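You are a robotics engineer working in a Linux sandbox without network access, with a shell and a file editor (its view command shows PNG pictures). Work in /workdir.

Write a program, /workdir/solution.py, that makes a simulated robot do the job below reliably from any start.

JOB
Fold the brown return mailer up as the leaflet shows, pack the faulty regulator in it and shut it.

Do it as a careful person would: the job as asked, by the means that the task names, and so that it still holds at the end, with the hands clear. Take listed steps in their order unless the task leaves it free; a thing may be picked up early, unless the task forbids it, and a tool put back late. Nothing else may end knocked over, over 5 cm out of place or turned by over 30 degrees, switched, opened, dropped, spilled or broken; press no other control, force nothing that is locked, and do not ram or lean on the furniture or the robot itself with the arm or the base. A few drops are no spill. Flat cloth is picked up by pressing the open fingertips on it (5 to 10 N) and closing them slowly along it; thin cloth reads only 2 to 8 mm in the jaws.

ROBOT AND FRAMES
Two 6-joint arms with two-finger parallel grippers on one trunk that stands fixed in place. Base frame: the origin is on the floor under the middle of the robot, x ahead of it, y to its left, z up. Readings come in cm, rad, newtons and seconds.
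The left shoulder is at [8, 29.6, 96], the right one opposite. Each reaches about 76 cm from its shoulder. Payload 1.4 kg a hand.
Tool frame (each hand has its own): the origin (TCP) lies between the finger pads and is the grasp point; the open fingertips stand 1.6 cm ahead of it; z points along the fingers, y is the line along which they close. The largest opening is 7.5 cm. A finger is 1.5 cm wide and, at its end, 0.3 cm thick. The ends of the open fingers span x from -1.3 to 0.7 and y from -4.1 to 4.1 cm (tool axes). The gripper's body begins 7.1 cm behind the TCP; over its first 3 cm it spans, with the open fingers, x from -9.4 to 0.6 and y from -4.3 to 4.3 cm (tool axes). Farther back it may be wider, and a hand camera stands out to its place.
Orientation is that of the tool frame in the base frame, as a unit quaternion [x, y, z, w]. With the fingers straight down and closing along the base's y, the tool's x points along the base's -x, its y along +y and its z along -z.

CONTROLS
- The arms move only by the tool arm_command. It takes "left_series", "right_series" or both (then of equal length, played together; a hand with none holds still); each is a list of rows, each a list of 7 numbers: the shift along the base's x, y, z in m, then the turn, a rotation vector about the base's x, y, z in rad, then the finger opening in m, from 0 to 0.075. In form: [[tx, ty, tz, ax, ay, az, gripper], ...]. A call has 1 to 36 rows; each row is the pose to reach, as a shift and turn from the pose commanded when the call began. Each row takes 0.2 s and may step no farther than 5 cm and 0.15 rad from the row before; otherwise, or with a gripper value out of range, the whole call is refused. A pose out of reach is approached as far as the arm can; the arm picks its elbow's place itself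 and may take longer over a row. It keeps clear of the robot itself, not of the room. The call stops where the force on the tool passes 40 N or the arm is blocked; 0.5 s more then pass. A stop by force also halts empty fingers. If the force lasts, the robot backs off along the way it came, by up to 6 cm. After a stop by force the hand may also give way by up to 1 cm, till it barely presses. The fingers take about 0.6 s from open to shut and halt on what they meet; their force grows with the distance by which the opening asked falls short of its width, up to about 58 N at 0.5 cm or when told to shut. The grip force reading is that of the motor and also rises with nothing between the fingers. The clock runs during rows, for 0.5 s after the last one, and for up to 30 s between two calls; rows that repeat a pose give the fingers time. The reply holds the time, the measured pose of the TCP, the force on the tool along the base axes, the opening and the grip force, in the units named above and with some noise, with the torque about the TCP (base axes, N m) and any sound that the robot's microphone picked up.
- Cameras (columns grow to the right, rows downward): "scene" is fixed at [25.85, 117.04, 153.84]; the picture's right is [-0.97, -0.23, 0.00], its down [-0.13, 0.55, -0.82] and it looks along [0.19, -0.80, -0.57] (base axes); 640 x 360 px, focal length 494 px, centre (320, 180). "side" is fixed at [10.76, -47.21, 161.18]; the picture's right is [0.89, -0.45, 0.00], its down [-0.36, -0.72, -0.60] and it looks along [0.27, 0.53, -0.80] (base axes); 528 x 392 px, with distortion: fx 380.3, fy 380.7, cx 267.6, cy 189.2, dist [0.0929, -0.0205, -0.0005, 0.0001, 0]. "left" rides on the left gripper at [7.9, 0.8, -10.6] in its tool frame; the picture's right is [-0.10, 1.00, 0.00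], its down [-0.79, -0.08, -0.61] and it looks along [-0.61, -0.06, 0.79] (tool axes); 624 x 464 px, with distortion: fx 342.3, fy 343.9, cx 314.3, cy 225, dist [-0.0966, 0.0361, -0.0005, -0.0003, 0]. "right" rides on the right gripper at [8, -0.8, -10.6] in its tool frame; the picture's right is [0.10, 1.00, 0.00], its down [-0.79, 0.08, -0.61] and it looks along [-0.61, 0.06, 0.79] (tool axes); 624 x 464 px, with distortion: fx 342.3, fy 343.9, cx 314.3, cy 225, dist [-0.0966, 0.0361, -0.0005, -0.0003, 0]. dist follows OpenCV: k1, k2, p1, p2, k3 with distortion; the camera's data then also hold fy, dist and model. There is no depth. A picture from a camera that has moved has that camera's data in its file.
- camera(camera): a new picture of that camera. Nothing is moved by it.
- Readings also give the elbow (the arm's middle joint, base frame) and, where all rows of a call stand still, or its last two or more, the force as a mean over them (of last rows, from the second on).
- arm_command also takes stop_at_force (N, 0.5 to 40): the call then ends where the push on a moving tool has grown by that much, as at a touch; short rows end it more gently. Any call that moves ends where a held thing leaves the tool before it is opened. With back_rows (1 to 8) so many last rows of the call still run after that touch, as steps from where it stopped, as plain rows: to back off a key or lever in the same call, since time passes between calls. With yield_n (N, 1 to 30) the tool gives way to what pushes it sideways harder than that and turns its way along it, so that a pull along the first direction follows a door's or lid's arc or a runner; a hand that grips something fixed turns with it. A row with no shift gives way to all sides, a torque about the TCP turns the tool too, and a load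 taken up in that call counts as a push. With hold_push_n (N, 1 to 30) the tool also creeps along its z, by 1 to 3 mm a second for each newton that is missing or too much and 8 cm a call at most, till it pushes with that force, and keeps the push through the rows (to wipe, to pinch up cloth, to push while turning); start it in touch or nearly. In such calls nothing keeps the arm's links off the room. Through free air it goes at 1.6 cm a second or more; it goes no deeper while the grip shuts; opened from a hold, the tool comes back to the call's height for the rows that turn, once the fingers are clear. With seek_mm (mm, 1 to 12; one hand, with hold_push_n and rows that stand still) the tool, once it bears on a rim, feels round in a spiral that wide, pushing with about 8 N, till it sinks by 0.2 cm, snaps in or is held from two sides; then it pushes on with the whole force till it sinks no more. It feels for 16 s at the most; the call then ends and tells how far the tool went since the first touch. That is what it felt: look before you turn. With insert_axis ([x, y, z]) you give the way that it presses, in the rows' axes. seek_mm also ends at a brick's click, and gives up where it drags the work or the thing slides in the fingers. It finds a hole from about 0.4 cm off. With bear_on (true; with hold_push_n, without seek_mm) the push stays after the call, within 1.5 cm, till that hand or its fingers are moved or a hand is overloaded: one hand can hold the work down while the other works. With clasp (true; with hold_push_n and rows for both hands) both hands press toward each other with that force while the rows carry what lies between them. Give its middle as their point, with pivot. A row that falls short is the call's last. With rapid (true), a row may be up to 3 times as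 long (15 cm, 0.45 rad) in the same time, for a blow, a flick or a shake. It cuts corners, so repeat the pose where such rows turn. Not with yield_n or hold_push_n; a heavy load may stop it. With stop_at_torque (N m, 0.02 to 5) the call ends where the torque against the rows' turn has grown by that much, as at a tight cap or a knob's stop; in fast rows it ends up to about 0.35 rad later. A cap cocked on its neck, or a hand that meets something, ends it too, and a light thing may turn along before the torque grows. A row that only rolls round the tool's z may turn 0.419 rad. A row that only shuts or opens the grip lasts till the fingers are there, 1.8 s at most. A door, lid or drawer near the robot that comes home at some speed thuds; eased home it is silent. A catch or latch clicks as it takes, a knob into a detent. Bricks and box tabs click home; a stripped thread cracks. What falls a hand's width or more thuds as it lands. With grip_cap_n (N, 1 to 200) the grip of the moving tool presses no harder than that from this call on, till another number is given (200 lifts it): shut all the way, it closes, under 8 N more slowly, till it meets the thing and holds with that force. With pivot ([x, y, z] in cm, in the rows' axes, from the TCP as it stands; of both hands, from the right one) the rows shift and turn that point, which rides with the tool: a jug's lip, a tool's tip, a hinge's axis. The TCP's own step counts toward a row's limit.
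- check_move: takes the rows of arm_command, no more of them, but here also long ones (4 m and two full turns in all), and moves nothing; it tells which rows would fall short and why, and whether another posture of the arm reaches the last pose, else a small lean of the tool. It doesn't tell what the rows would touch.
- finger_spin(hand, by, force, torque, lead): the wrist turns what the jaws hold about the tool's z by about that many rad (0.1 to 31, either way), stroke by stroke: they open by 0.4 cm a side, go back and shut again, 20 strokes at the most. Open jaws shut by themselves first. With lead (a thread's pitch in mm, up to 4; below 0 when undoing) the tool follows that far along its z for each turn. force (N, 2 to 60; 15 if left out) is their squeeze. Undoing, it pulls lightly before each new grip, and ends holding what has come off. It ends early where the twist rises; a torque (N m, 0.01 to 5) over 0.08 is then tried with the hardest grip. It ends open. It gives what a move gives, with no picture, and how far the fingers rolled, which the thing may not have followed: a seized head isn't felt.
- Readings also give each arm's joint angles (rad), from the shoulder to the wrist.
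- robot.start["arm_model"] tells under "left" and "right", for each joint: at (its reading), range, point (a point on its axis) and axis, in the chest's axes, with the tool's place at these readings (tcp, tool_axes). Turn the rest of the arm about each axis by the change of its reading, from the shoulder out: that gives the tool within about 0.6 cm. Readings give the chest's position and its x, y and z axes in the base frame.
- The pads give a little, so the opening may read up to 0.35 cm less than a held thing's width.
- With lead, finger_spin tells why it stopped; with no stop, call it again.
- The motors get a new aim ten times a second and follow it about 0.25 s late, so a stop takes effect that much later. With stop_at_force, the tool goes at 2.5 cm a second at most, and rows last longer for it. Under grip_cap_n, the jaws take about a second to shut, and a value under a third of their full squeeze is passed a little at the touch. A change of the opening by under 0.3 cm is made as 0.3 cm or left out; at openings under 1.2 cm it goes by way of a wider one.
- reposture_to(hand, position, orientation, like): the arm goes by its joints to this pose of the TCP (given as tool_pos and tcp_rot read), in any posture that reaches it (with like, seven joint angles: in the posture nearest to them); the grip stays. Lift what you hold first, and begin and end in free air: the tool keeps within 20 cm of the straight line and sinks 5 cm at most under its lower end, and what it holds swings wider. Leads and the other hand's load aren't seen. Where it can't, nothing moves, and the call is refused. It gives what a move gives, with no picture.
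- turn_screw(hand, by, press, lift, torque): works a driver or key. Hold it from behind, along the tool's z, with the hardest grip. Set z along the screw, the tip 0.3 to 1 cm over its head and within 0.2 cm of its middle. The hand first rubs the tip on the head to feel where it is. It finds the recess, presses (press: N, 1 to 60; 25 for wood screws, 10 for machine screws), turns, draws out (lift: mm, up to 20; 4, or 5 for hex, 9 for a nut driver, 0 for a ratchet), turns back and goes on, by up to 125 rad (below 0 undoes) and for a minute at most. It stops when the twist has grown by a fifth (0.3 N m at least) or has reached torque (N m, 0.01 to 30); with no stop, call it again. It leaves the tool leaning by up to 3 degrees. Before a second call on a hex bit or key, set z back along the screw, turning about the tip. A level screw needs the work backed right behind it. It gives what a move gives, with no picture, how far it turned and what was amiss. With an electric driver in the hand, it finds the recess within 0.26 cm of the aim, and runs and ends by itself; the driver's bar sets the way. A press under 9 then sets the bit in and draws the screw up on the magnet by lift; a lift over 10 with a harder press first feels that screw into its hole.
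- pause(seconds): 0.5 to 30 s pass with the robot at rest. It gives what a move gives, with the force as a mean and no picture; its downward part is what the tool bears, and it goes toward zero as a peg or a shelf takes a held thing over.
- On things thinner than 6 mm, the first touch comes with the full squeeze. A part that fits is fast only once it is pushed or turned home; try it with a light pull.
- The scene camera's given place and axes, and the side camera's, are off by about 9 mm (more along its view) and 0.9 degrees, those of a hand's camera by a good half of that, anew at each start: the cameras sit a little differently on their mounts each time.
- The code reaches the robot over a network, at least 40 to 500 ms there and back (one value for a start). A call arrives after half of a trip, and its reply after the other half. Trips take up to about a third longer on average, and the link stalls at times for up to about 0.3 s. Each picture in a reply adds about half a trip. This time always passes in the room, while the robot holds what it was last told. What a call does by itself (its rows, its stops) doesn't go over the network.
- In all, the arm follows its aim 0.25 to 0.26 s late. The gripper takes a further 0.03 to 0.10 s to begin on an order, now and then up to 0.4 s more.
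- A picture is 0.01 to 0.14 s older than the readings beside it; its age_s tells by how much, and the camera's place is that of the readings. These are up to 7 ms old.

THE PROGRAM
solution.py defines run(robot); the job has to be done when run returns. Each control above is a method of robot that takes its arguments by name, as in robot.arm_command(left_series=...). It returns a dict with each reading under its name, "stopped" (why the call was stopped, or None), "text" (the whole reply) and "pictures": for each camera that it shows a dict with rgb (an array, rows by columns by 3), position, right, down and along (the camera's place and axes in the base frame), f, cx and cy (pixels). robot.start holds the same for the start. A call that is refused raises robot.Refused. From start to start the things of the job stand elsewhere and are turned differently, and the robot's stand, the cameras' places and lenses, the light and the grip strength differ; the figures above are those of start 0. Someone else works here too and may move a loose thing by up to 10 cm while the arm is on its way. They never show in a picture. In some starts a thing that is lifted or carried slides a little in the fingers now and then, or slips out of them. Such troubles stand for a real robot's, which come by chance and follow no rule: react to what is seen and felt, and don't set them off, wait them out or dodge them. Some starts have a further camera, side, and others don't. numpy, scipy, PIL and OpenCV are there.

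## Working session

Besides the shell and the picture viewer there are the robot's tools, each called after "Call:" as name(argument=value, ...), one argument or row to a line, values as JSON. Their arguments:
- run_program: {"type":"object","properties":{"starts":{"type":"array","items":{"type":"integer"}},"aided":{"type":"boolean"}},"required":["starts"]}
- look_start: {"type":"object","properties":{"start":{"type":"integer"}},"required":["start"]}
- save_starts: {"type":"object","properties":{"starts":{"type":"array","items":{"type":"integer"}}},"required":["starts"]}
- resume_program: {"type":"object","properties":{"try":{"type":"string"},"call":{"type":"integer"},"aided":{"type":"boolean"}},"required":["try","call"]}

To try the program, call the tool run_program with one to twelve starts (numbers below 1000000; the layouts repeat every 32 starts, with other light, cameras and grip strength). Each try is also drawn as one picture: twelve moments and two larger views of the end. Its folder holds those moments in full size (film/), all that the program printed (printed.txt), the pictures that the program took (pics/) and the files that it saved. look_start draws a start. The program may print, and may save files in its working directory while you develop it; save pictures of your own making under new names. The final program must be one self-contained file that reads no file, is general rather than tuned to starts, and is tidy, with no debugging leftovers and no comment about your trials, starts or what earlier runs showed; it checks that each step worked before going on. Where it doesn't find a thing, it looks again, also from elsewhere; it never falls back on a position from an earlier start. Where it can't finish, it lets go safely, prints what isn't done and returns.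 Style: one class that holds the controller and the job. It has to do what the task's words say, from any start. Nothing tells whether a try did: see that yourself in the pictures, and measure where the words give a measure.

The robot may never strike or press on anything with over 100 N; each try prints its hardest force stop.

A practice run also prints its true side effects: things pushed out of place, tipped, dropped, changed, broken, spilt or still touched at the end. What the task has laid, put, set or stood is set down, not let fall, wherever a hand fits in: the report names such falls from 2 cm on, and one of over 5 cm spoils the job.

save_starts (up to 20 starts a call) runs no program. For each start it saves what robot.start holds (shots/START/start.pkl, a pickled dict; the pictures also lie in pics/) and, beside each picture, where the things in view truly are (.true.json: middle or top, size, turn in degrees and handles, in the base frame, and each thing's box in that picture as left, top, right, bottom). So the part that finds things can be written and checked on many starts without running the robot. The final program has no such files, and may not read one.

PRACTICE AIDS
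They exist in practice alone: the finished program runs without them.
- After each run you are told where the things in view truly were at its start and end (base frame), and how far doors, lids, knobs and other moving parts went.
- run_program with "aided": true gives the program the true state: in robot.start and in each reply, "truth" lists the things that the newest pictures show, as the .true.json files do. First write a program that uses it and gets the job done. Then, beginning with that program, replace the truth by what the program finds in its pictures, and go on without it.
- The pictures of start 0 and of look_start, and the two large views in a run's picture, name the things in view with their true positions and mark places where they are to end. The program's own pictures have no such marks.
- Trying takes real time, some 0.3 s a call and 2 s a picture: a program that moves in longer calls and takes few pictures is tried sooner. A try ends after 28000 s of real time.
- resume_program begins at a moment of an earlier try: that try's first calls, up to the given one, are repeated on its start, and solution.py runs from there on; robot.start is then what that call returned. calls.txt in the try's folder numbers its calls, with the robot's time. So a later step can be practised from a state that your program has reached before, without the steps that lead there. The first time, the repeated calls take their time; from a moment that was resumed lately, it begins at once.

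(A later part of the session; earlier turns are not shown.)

```bash
cd /workdir; ls -la . src dev; wc -l src/*.py dev/*.py
```

```text
.:
total 172
drwxr-xr-x  8 agent agent   4096 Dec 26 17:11 .
drwxr-xr-x 22 root  root    4096 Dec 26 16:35 ..
drwxr-xr-x  2 agent agent   4096 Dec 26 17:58 dev
drwxr-xr-x  2 agent agent   4096 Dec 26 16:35 pics
drwxr-xr-x 25 agent agent   4096 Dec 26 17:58 runs
drwxr-xr-x 34 agent agent   4096 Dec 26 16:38 shots
-rw-r--r--  1 agent agent 135149 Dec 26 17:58 solution.py
drwxr-xr-x  2 agent agent   4096 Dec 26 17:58 src
drwxr-xr-x  3 agent agent   4096 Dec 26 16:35 start0

dev:
total 8592
drwxr-xr-x 2 agent agent    4096 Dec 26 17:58 .
drwxr-xr-x 8 agent agent    4096 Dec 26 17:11 ..
-rw-r--r-- 1 agent agent     679 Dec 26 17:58 b.py
-rw-r--r-- 1 agent agent    1149 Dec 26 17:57 balls.py
-rw-r--r-- 1 agent agent     445 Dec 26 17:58 base.py
-rw-r--r-- 1 agent agent     252 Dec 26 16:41 build.py
-rw-r--r-- 1 agent agent    1361 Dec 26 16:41 e1.py
-rw-r--r-- 1 agent agent    1096 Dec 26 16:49 e2.py
-rw-r--r-- 1 agent agent    1715 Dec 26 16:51 e3.py
-rw-r--r-- 1 agent agent    1544 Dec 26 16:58 e4.py
-rw-r--r-- 1 agent agent    1564 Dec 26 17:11 f1.py
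-rw-r--r-- 1 agent agent    1916 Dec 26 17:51 f10.py
-rw-r--r-- 1 agent agent    1751 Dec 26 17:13 f2.py
-rw-r--r-- 1 agent agent     773 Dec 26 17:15 f3.py
-rw-r--r-- 1 agent agent     763 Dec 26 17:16 f4.py
-rw-r--r-- 1 agent agent    1013 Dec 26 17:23 f5.py
-rw-r--r-- 1 agent agent     970 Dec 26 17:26 f6.py
-rw-r--r-- 1 agent agent     560 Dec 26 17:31 f7.py
-rw-r--r-- 1 agent agent     184 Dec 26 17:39 f8.py
-rw-r--r-- 1 agent agent     188 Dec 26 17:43 f9.py
-rw-r--r-- 1 agent agent    4302 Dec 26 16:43 flatfit.py
-rw-r--r-- 1 agent agent     195 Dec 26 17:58 g1.py
-rw-r--r-- 1 agent agent    1057 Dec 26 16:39 geom_truth.py
-rw-r--r-- 1 agent agent    1981 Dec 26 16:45 kinfit.py
-rw-r--r-- 1 agent agent  126380 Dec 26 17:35 lay.pkl
-rw-r--r-- 1 agent agent    1572 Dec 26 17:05 lay2.py
-rw-r--r-- 1 agent agent    1102 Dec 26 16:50 layout.py
-rw-r--r-- 1 agent agent  984463 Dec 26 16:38 leaf.png
-rw-r--r-- 1 agent agent    5180 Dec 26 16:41 lib.py
-rw-r--r-- 1 agent agent 1377712 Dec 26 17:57 m.png
-rw-r--r-- 1 agent agent     966 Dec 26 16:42 mont.py
-rw-r--r-- 1 agent agent 3062724 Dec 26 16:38 ov_scene0.png
-rw-r--r-- 1 agent agent 3068454 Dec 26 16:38 ov_scene1.png
-rw-r--r-- 1 agent agent     937 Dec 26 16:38 overview.py
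-rw-r--r-- 1 agent agent     798 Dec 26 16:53 plate.py
-rw-r--r-- 1 agent agent    4629 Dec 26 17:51 prim.py
-rw-r--r-- 1 agent agent     727 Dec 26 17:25 reach.py
-rw-r--r-- 1 agent agent     502 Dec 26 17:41 reach2.py
-rw-r--r-- 1 agent agent    1470 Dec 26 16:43 rect.py
-rw-r--r-- 1 agent agent    1096 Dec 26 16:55 stiff.py
-rw-r--r-- 1 agent agent    1660 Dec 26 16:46 tips.py
-rw-r--r-- 1 agent agent    6412 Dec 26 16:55 v0.py

src:
total 56
drwxr-xr-x 2 agent agent  4096 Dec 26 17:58 .
drwxr-xr-x 8 agent agent  4096 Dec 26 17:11 ..
-rw-r--r-- 1 agent agent 12132 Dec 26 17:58 arm.py
-rw-r--r-- 1 agent agent  4228 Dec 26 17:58 dev.py
-rw-r--r-- 1 agent agent  7472 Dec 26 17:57 geo.py
-rw-r--r-- 1 agent agent  6390 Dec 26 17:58 job.py
-rw-r--r-- 1 agent agent 10554 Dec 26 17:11 see.py
  209 src/arm.py
   69 src/dev.py
  190 src/geo.py
  116 src/job.py
  181 src/see.py
   10 dev/b.py
   14 dev/balls.py
    7 dev/base.py
    4 dev/build.py
   21 dev/e1.py
   20 dev/e2.py
   24 dev/e3.py
   23 dev/e4.py
   27 dev/f1.py
   27 dev/f10.py
   30 dev/f2.py
   14 dev/f3.py
   13 dev/f4.py
   16 dev/f5.py
   21 dev/f6.py
   11 dev/f7.py
    6 dev/f8.py
    6 dev/f9.py
   55 dev/flatfit.py
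    5 dev/g1.py
   20 dev/geom_truth.py
   34 dev/kinfit.py
   24 dev/lay2.py
   18 dev/layout.py
   90 dev/lib.py
   18 dev/mont.py
   19 dev/overview.py
   13 dev/plate.py
   66 dev/prim.py
   12 dev/reach.py
   13 dev/reach2.py
   23 dev/rect.py
   18 dev/stiff.py
   30 dev/tips.py
  100 dev/v0.py
 1617 total
```

```bash
cd /workdir; cat src/geo.py src/arm.py
```

```text
import numpy as np
import cv2
from scipy.sparse.csgraph import dijkstra
from scipy.spatial.transform import Rotation

HANDS = ('left', 'right')
TABLE = 74.0
CARD = 0.27
UP = np.array([0., 0., 1.])
rad, deg = np.radians, np.degrees


def other_hand(hand):
    return HANDS[1 - HANDS.index(hand)]


def unit(v):
    v = np.asarray(v, float)
    return v / np.linalg.norm(v, axis=-1, keepdims=True)


def rotv(v):
    return cv2.Rodrigues(np.asarray(v, float))[0]


def logr(R):
    return Rotation.from_matrix(R).as_rotvec()


def rotz(degrees):
    return rotv([0, 0, rad(degrees)])


def wrap(degrees):
    return (degrees + 180) % 360 - 180


def down(heading=0, pitch=0, roll=0):
    """Fingers down, the hand's camera behind them; pitch tips them ahead, roll to the left."""
    return rotz(heading) @ rotv([rad(roll), 0, 0]) @ rotv([0, -rad(pitch), 0]) @ np.diag([-1., 1, -1])


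def build_panels():
    """The blank's panels: name, parent, a point of the crease, the way from it, corners.

    A corner's third number is 1 where the side that begins there is a cut edge.
    """
    panels = [('floor', None, (0, 0), (1, 0), [(-9.33, -5.65, 0), (9.33, -5.65, 0), (9.33, 5.65, 0), (-9.33, 5.65, 0)]),
              ('front', 'floor', (0, -5.645), (0, -1),
               [(-9, -5.645, 0), (-9, -10.95, 1), (-1.1, -10.95, 0), (1.1, -10.95, 1), (9, -10.95, 0), (9, -5.645, 0)]),
              ('back', 'floor', (0, 5.645), (0, 1), [(-9, 5.645, 0), (9, 5.645, 0), (9, 10.965, 0), (-9, 10.965, 0)]),
              ('lid', 'back', (0, 10.965), (0, 1), [(-8.2, 10.965, 0), (8.2, 10.965, 0), (8.2, 21.92, 0), (-8.2, 21.92, 0)]),
              ('tuck', 'lid', (0, 21.92), (0, 1),
               [(-7.9, 21.92, 0), (7.9, 21.92, 1), (7.9, 24.7, 1), (7.4, 26.1, 1), (6, 26.6, 1), (-6, 26.6, 1),
                (-7.4, 26.1, 1), (-7.9, 24.7, 1)])]
    for side, s in (('L', -1), ('R', 1)):
        half = [('outer', 'floor', 9.327, [(9.327, -5.7, 1), (14.63, -5.7, 0), (14.63, 5.7, 1), (9.327, 5.7, 0)]),
                ('top', 'outer' + side, 14.63, [(14.63, -5.35, 1), (15.305, -5.35, 0), (15.305, 5.35, 1), (14.63, 5.35, 0)]),
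                ('inner', 'top' + side, 15.305, [(15.305, -5.35, 1), (20.5, -5.25, 1), (20.5, 5.25, 1), (15.305, 5.35, 0)]),
                ('wing', 'lid', 8.2, [(8.2, 11.1, 0), (8.5, 11.1, 1), (10, 12.1, 1), (11.5, 13.7, 1), (12.6, 15.6, 1),
                                      (12.6, 19.7, 1), (8.2, 21.33, 0)])]
        for wall, t in (('front', -1), ('back', 1)):
            ear = [(9, 5.9, 1), (13.8, 5.9, 0), (14.1, 6.2, 1), (14.1, 9.3, 1), (11.7, 10.7, 1), (9, 10.7, 0)]
            half.append((wall + 'ear', wall, 9.0, [(x, t * y, c) for x, y, c in ear]))
        panels += [(name + side, parent, (s * at, 0), (s, 0), [(s * x, y, c) for x, y, c in corners])
                   for name, parent, at, corners in half]
    return panels


PANELS = build_panels()
PANEL = {p[0]: i for i, p in enumerate(PANELS)}
PARENT = [PANEL.get(p[1]) for p in PANELS]
PIVOT = np.array([(*p[2], 0) for p in PANELS], float)
AXIS = np.cross([(*p[3], 0) for p in PANELS], UP)
CORNERS = [np.array(p[4], float) for p in PANELS]


def sides_of(corners):
    """Start, end, outward normal and kind of each side of a convex polygon."""
    a = np.c_[corners[:, :2], np.zeros(len(corners))]
    b = np.roll(a, -1, 0)
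    n = unit(np.cross(b - a, UP))
    return a, b, n * np.sign(((a - a.mean(0)) * n).sum(1))[:, None], corners[:, 2]


def build_slabs():
    """Each panel as the planes (normals, offsets) that bound it."""
    slabs = []
    for corners in CORNERS:
        a, _, n, _ = sides_of(corners)
        slabs.append((np.vstack([n, UP, -UP]), np.r_[(a * n).sum(1), CARD / 2, CARD / 2]))
    return slabs


def build_rim(step=0.4):
    """Points along the cut edges: panel, place on the flat blank, outward normal."""
    rim = []
    for i, corners in enumerate(CORNERS):
        for a, b, n, cut in zip(*sides_of(corners)):
            count = int(np.linalg.norm(b - a) / step) * int(cut)
            for t in (np.arange(count) + .5) / max(count, 1):
                p = a + t * (b - a)
                if not (abs(p[0]) > 20.4 and 1.8 < abs(p[1]) < 4.1):
                    rim.append((i, p, n))
    return [np.array(column) for column in zip(*rim)]


def build_chain():
    """chain[i, j]: crease j carries panel i."""
    chain = np.eye(len(PANELS))
    for i in range(1, len(PANELS)):
        chain[i] += chain[PARENT[i]]
    return chain[:, 1:]


SLABS, CHAIN = build_slabs(), build_chain()
RIM_PANEL, RIM_POINT, RIM_NORMAL = build_rim()

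# The estimate: the floor's place and turn, the creases, and for each arm its joints' offsets,
# their play in the present posture and the seat of its camera.
POSE, CREASES = slice(0, 6), slice(6, 22)
OFFSET = {'left': slice(22, 28), 'right': slice(40, 46)}
PLAY = {'left': slice(28, 34), 'right': slice(46, 52)}
MOUNT = {'left': slice(34, 40), 'right': slice(52, 58)}
STATES = 58


def crease(name):
    return 5 + PANEL[name]


def panel_frames(x):
    """Turn and shift of every panel from the flat blank to the base frame."""
    Rs, ts = [rotv([x[3], x[4], 0]) @ rotv([0, 0, x[5]])], [x[:3]]
    for i in range(1, len(PANELS)):
        R, up = rotv(AXIS[i] * x[5 + i]), PARENT[i]
        Rs.append(Rs[up] @ R)
        ts.append(Rs[up] @ (PIVOT[i] - R @ PIVOT[i]) + ts[up])
    return np.array(Rs), np.array(ts)


def carry(frames, panel, points, shift=True):
    return np.einsum('nij,nj->ni', frames[0][panel], points) + (frames[1][panel] if shift else 0)


def cast(frames, origin, rays):
    """For each ray and panel, the multiple of the ray at which it enters that panel."""
    hits = np.full((len(rays), len(PANELS)), np.inf)
    for i, (normals, offsets) in enumerate(SLABS):
        normals = normals @ frames[0][i].T
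        along = rays @ normals.T
        at = (offsets - normals @ (origin - frames[1][i])) / np.where(np.abs(along) < 1e-9, 1e-9, along)
        enter = np.where(along < 0, at, 0).max(1)
        hit = enter < np.where(along < 0, np.inf, at).min(1)
        hits[hit, i] = enter[hit]
    return hits


def distance_to_panels(frames, points):
    """A lower bound of each point's distance from the nearest panel."""
    nearest = np.inf
    for (normals, offsets), R, t in zip(SLABS, *frames):
        beyond = np.maximum((points - t) @ (R @ normals.T) - offsets, 0)
        nearest = np.minimum(nearest, np.hypot(beyond[..., :-2].max(-1), beyond[..., -2:].max(-1)))
    return nearest


def project(pic, view, points):
    R, t = view
    local = (points - t) @ R
    z = np.maximum(local[..., 2], 1e-2)
    x, y = local[..., 0] / z, local[..., 1] / z
    if 'dist' in pic:
        k1, k2, p1, p2 = pic['dist'][:4]
        r2 = np.minimum(x * x + y * y, 2)
        f = 1 + k1 * r2 + k2 * r2 * r2
        xy = np.clip(x * y, -2, 2)
        x, y = x * f + 2 * p1 * xy + p2 * r2, y * f + 2 * p2 * xy + p1 * r2
    return np.stack([pic['f'] * x + pic['cx'], pic.get('fy', pic['f']) * y + pic['cy']], -1)


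def rays_of(pic, view, pixels):
    K = np.array([[pic['f'], 0, pic['cx']], [0, pic.get('fy', pic['f']), pic['cy']], [0, 0, 1]])
    flat = cv2.undistortPoints(np.asarray(pixels, float).reshape(-1, 1, 2), K, np.asarray(pic.get('dist', np.zeros(5)), float))
    return np.c_[flat[:, 0], np.ones(len(flat))] @ view[0].T


def given_view(pic):
    return Rotation.from_matrix(np.array([pic['right'], pic['down'], pic['along']]).T).as_matrix(), np.array(pic['position'], float)

STIFFNESS = np.array([250, 350, 250, 20, 22, 18.])
JOINTS = [0, 1, 3, 4, 5, 6]
ELBOW_STRAIGHT = 2.95
TIP = np.array([0.3, 0, 1.6])
MOUNTING_PLATE = np.array([[-12, -45, 78], [15.5, 45, 85.5]])
# Balls that cover a finger (at no opening) and the rest of the hand: x, y, z in the tool frame and radius.
FINGER_BALLS = np.array([(-0.3, 0.15, 0.9, 0.7), (-0.8, 0.3, -0.7, 1.1), (-0.5, 0.6, -2.6, 1.2), (-2.9, 0.6, -2.6, 1.2),
                         (-0.7, 0.9, -5, 1.5), (-3.1, 0.9, -5, 1.5), (-5.5, 0.9, -5.2, 1.5)])
HAND_BALLS = np.array([(x, y, -9, 2.3) for x in (-7.4, -4.4, -1.4) for y in (-2.3, 0, 2.3)]
                      + [(-4.4, 0, -13, 3.3), (-4.4, 0, -17, 3.6), (1.5, 0, -12.5, 1), (4.5, 0, -12, 1), (8.3, 0, -11.3, 2.1)])


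class Hitch(Exception):
    """A step did not go as planned."""


class Arm:
    def start_arms(self, robot):
        self.robot, self.reply = robot, robot.start
        chest = np.array(self.reply['chest position'])
        self.arm = {}
        self.reply['arm_model'] = self.reply.get('arm_model') or MODEL  # DEV
        for hand, model in self.reply['arm_model'].items():
            self.arm[hand] = dict(at=np.array(model['at'])[JOINTS], range=np.array(model['range'])[JOINTS],
                                  point=np.array(model['point'])[JOINTS] + chest, axis=unit(np.array(model['axis'])[JOINTS]),
                                  tcp=np.array(model['tcp']) + chest,
                                  turn=Rotation.from_matrix(np.array(model['tool_axes']).T).as_matrix())
        self.aim = {hand: self.read(hand) for hand in HANDS}
        self.opening = {hand: self.reply[hand + '_width'] for hand in HANDS}
        self.obstacles = []

    # ---- kinematics

    def read(self, hand):
        return np.array(self.reply[hand + '_tool_pos']), Rotation.from_quat(self.reply[hand + '_tcp_rot']).as_matrix()

    def joints(self, hand):
        return np.array(self.reply[hand + '_joint angles'])[JOINTS]

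    def force(self, hand):
        return np.array(self.reply[hand + '_contact_force'])

    def forward(self, hand, q):
        """Place and turn of the tool, with the axis and a point of each joint."""
        arm, R, t, axes, points = self.arm[hand], np.eye(3), np.zeros(3), [], []
        for axis, point, angle in zip(arm['axis'], arm['point'], q - arm['at']):
            axes.append(R @ axis)
            points.append(R @ point + t)
            turn = rotv(axis * angle)
            t, R = t + R @ (point - turn @ point), R @ turn
        return R @ arm['tcp'] + t, R @ arm['turn'], np.array(axes), np.array(points)

    def inverse(self, hand, p, R):
        """Joint angles for a pose, and how far they stay from their ends (negative: out of reach)."""
        arm = self.arm[hand]
        low, high = arm['range'].T
        bearing = np.arctan2(*(p - arm['point'][0])[1::-1])
        q = np.array([-bearing, 0.6, 1.6, 0.6, 1.57, 0])
        weight = np.array([1, 1, 1, 20, 20, 20.])
        for _ in range(40):
            at, turn, axes, points = self.forward(hand, q)
            error = np.r_[p - at, logr(R @ turn.T)] * weight
            if error @ error < 1e-6:
                break
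            J = np.vstack([np.cross(axes, at - points).T, axes.T]) * weight[:, None]
            change = np.linalg.solve(J.T @ J + 0.5 * np.eye(6), J.T @ error)
            q = np.clip(q + change * min(1, 0.5 / np.abs(change).max()), low - 0.6, high + 0.6)
        return q, min((q - low).min(), (high - q).min(), ELBOW_STRAIGHT - q[2]) - np.linalg.norm(error)

    def misreading(self, hand, x):
        return x[OFFSET[hand]] + x[PLAY[hand]]

    def tool(self, hand, x=None):
        """Where the tool truly is, by the estimate."""
        q, (p, R) = self.joints(hand), self.read(hand)
        before, after = self.forward(hand, q), self.forward(hand, q + self.misreading(hand, self.x if x is None else x))
        return p + after[0] - before[0], after[1] @ before[1].T @ R

    def aim_for(self, hand, p, R, point=TIP, push=None):
        """The pose to command so that this point of the tool is truly at p and pushes with that force.

        Where the arm falls short, the tool leans toward the shoulder until it doesn't.
        """
        low, high = self.arm[hand]['range'].T
        lean = rotv(rad(2) * unit(np.cross(p - self.arm[hand]['point'][0], UP)))
        for _ in range(12):
            q, margin = self.inverse(hand, p - R @ point, R)
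            at, turn, axes, points = self.forward(hand, q)
            wanted = q - self.x[OFFSET[hand]] - 0.7 * self.x[PLAY[hand]]
            if push is not None:
                wanted += np.cross(axes, p - points) @ push / 100 / STIFFNESS
            if min(margin + 0.05, (wanted - low).min(), (high - wanted).min()) > 0.05:
                break
            R = lean @ R
        after = self.forward(hand, wanted)
        return p - R @ point + after[0] - at, after[1] @ turn.T @ R

    # ---- free paths

    def balls(self, hand, postures, opening):
        """Centres (for each posture) and radii of the balls that cover an arm; the fingers come first."""
        arm, R, t, links = self.arm[hand], np.eye(3)[None], np.zeros((1, 3)), []
        for axis, point, angles in zip(arm['axis'], arm['point'], (postures - arm['at']).T):
            turn = Rotation.from_rotvec(np.outer(angles, axis)).as_matrix()
            t, R = t + (R @ (point - turn @ point)[..., None])[..., 0], R @ turn
            links.append((R, t))
        finger = FINGER_BALLS + (0, opening / 2, 0, 0)
        tool = np.vstack([finger, finger * (1, -1, 1, 1), HAND_BALLS])
        _, _, elbow, wrist, knuckle, _ = arm['point']
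        crook = 6 * unit(np.cross(wrist - elbow, arm['axis'][2]))
        parts = ((5, arm['tcp'] + tool[:, :3] @ arm['turn'].T, tool[:, 3]),
                 (3, np.array([knuckle + 2.5 * arm['axis'][4], (knuckle + wrist) / 2]), [4.4, 4]),
                 (2, np.linspace(wrist, elbow + crook, 6), np.linspace(4.3, 6, 6)))
        centres = [points @ links[link][0].transpose(0, 2, 1) + links[link][1][:, None] for link, points, _ in parts]
        return np.concatenate(centres, 1), np.concatenate([radii for _, _, radii in parts])

    def clearance(self, hand, postures, opening):
        """For each posture, the arm's distance from the mailer, the furniture and the other arm."""
        centres, radii = self.balls(hand, postures + self.x[OFFSET[hand]], opening)
        other = other_hand(hand)
        others, other_radii = self.balls(other, self.joints(other)[None], self.opening[other])
        gaps = [centres[..., 2] - TABLE, distance_to_panels(panel_frames(self.x), centres),
                (np.linalg.norm(centres[:, :, None] - others, axis=-1) - other_radii).min(-1) - 1]
        for low, high in [MOUNTING_PLATE] + self.obstacles:
            gaps.append(np.linalg.norm(centres - np.clip(centres, low, high), axis=-1))
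        return (np.min(gaps, 0) - radii).min(1)

    def route(self, hand, goal, opening, margin=3.0):
        """Postures that lead to the goal through free air: the shortest way over random stations."""
        start, (low, high) = self.joints(hand), self.arm[hand]['range'].T
        random, scale = np.random.default_rng(0), np.array([45, 45, 30, 15, 15, 8.])
        stations = start + random.uniform(-0.1, 1.1, (160, 1)).clip(0, 1) * (goal - start)
        stations += random.uniform(0.15, 1, (160, 1)) * random.normal((0, -0.4, 0.1, -0.2, 0, 0), (.3, .3, .3, .35, .3, .2), (160, 6))
        stations = np.clip(stations, low + 0.08, np.minimum(high - 0.08, (9, 9, ELBOW_STRAIGHT, 9, 9, 9)))
        stations = np.vstack([start, goal, stations[self.clearance(hand, stations, opening) > margin][:60]])
        length = np.linalg.norm((stations[:, None] - stations) * scale, axis=-1) + 3
        tight, cost, checked = self.clearance(hand, stations[:2], opening), length.copy(), set()
        while True:
            came_from = dijkstra(cost, indices=1, return_predecessors=True)[1]
            path = [0]
            while path[-1] != 1:
                path.append(came_from[path[-1]])
            fresh = {(min(a, b), max(a, b)) for a, b in zip(path, path[1:])} - checked
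            if not fresh or len(checked) > 400:
                return stations[path]
            for a, b in fresh:
                postures = np.linspace(stations[a], stations[b], int(length[a, b] / 1.5) + 2)
                from_ends = np.linalg.norm((postures[:, None] - stations[:2]) * scale, axis=-1)
                wanted = np.minimum(margin, (tight - 0.3 + 0.15 * from_ends).min(1))
                cost[a, b] = cost[b, a] = length[a, b] + 30 * np.maximum(wanted - self.clearance(hand, postures, opening), 0).sum()
            checked |= fresh

    # ---- motion

    def rows(self, hand, way, step, turn):
        (p0, R0), g0, rows = self.aim[hand], self.opening[hand], []
        for p1, R1, g1 in way:
            p1, R1, g1 = p0 if p1 is None else p1, R0 if R1 is None else R1, g0 if g1 is None else g1
            swing = logr(R1 @ R0.T)
            count = int(max(1, np.ceil(np.linalg.norm(p1 - p0) / step), np.ceil(np.linalg.norm(swing) / turn)))
            rows += [(p0 + (p1 - p0) * s, rotv(swing * s) @ R0, g0 + (g1 - g0) * s) for s in np.arange(1, count + 1) / count]
            p0, R0, g0 = p1, R1, g1
        return rows

    def go(self, ways, step=3.0, turn=0.13, **options):
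        """Lead each hand through its list of (place, turn, opening)."""
        series = {hand: self.rows(hand, way, step, turn) for hand, way in ways.items()}
        count = max(map(len, series.values()))
        series = {hand: [rows[int(np.ceil((i + 1) * len(rows) / count)) - 1] for i in range(count)] for hand, rows in series.items()}
        for first in range(0, count, 36):
            call = {}
            for hand, rows in series.items():
                p0, R0 = self.aim[hand]
                call[hand + '_series'] = [[*((p - p0) / 100).tolist(), *logr(R @ R0.T).tolist(), float(np.clip(g, 0, 7.5)) / 100]
                                          for p, R, g in rows[first:first + 36]]
            self.reply = self.robot.arm_command(**call, **options)
            short = self.reply['stopped'] or 'out of reach' in self.reply['text']
            for hand in HANDS:
                if hand in series and not short:
                    p, R, self.opening[hand] = series[hand][first:first + 36][-1]
                    self.aim[hand] = p, R
                elif hand in series or self.reply['stopped']:
                    self.aim[hand], self.opening[hand] = self.read(hand), self.reply[hand + '_width']
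            self.note('move')  # DEV
            if short:
                raise Hitch(self.reply['stopped'] or 'a hand fell short of its aim')

    def move(self, hand, *way, **options):
        self.go({hand: way}, **options)

    def travel(self, hand, target, *then, **options):
        """Go to the target round whatever is in the way, and on through the poses that follow."""
        p, R, opening = target
        opening = self.opening[hand] if opening is None else opening
        stations, way = self.route(hand, self.inverse(hand, p, R)[0], max(opening, self.opening[hand])), []
        for a, b in zip(stations, stations[1:]):
            fine = [self.forward(hand, q)[:2] for q in np.linspace(a, b, 12)]
            need = max(max(np.linalg.norm(u[0] - v[0]) / 4, np.linalg.norm(logr(u[1] @ v[1].T)) / 0.125) for u, v in zip(fine, fine[1:]))
            way += [(*self.forward(hand, q)[:2], None) for q in np.linspace(a, b, int(11 * need) + 2)[1:]]
        way = [(p1, R1, None if i < 2 else opening) for i, (p1, R1, _) in enumerate(way[:-1])] + [(p, R, opening)]
        self.move(hand, *way, *self.rows_after(hand, way[-1], then), step=4.5, turn=0.14, **options)

    def rows_after(self, hand, begin, way, step=2.0):
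        """A way in short steps, from a pose that the hand has not reached yet."""
        aim, opening = self.aim[hand], self.opening[hand]
        self.aim[hand], self.opening[hand] = begin[:2], begin[2]
        rows = self.rows(hand, way, step, 0.12)
        self.aim[hand], self.opening[hand] = aim, opening
        return rows
```

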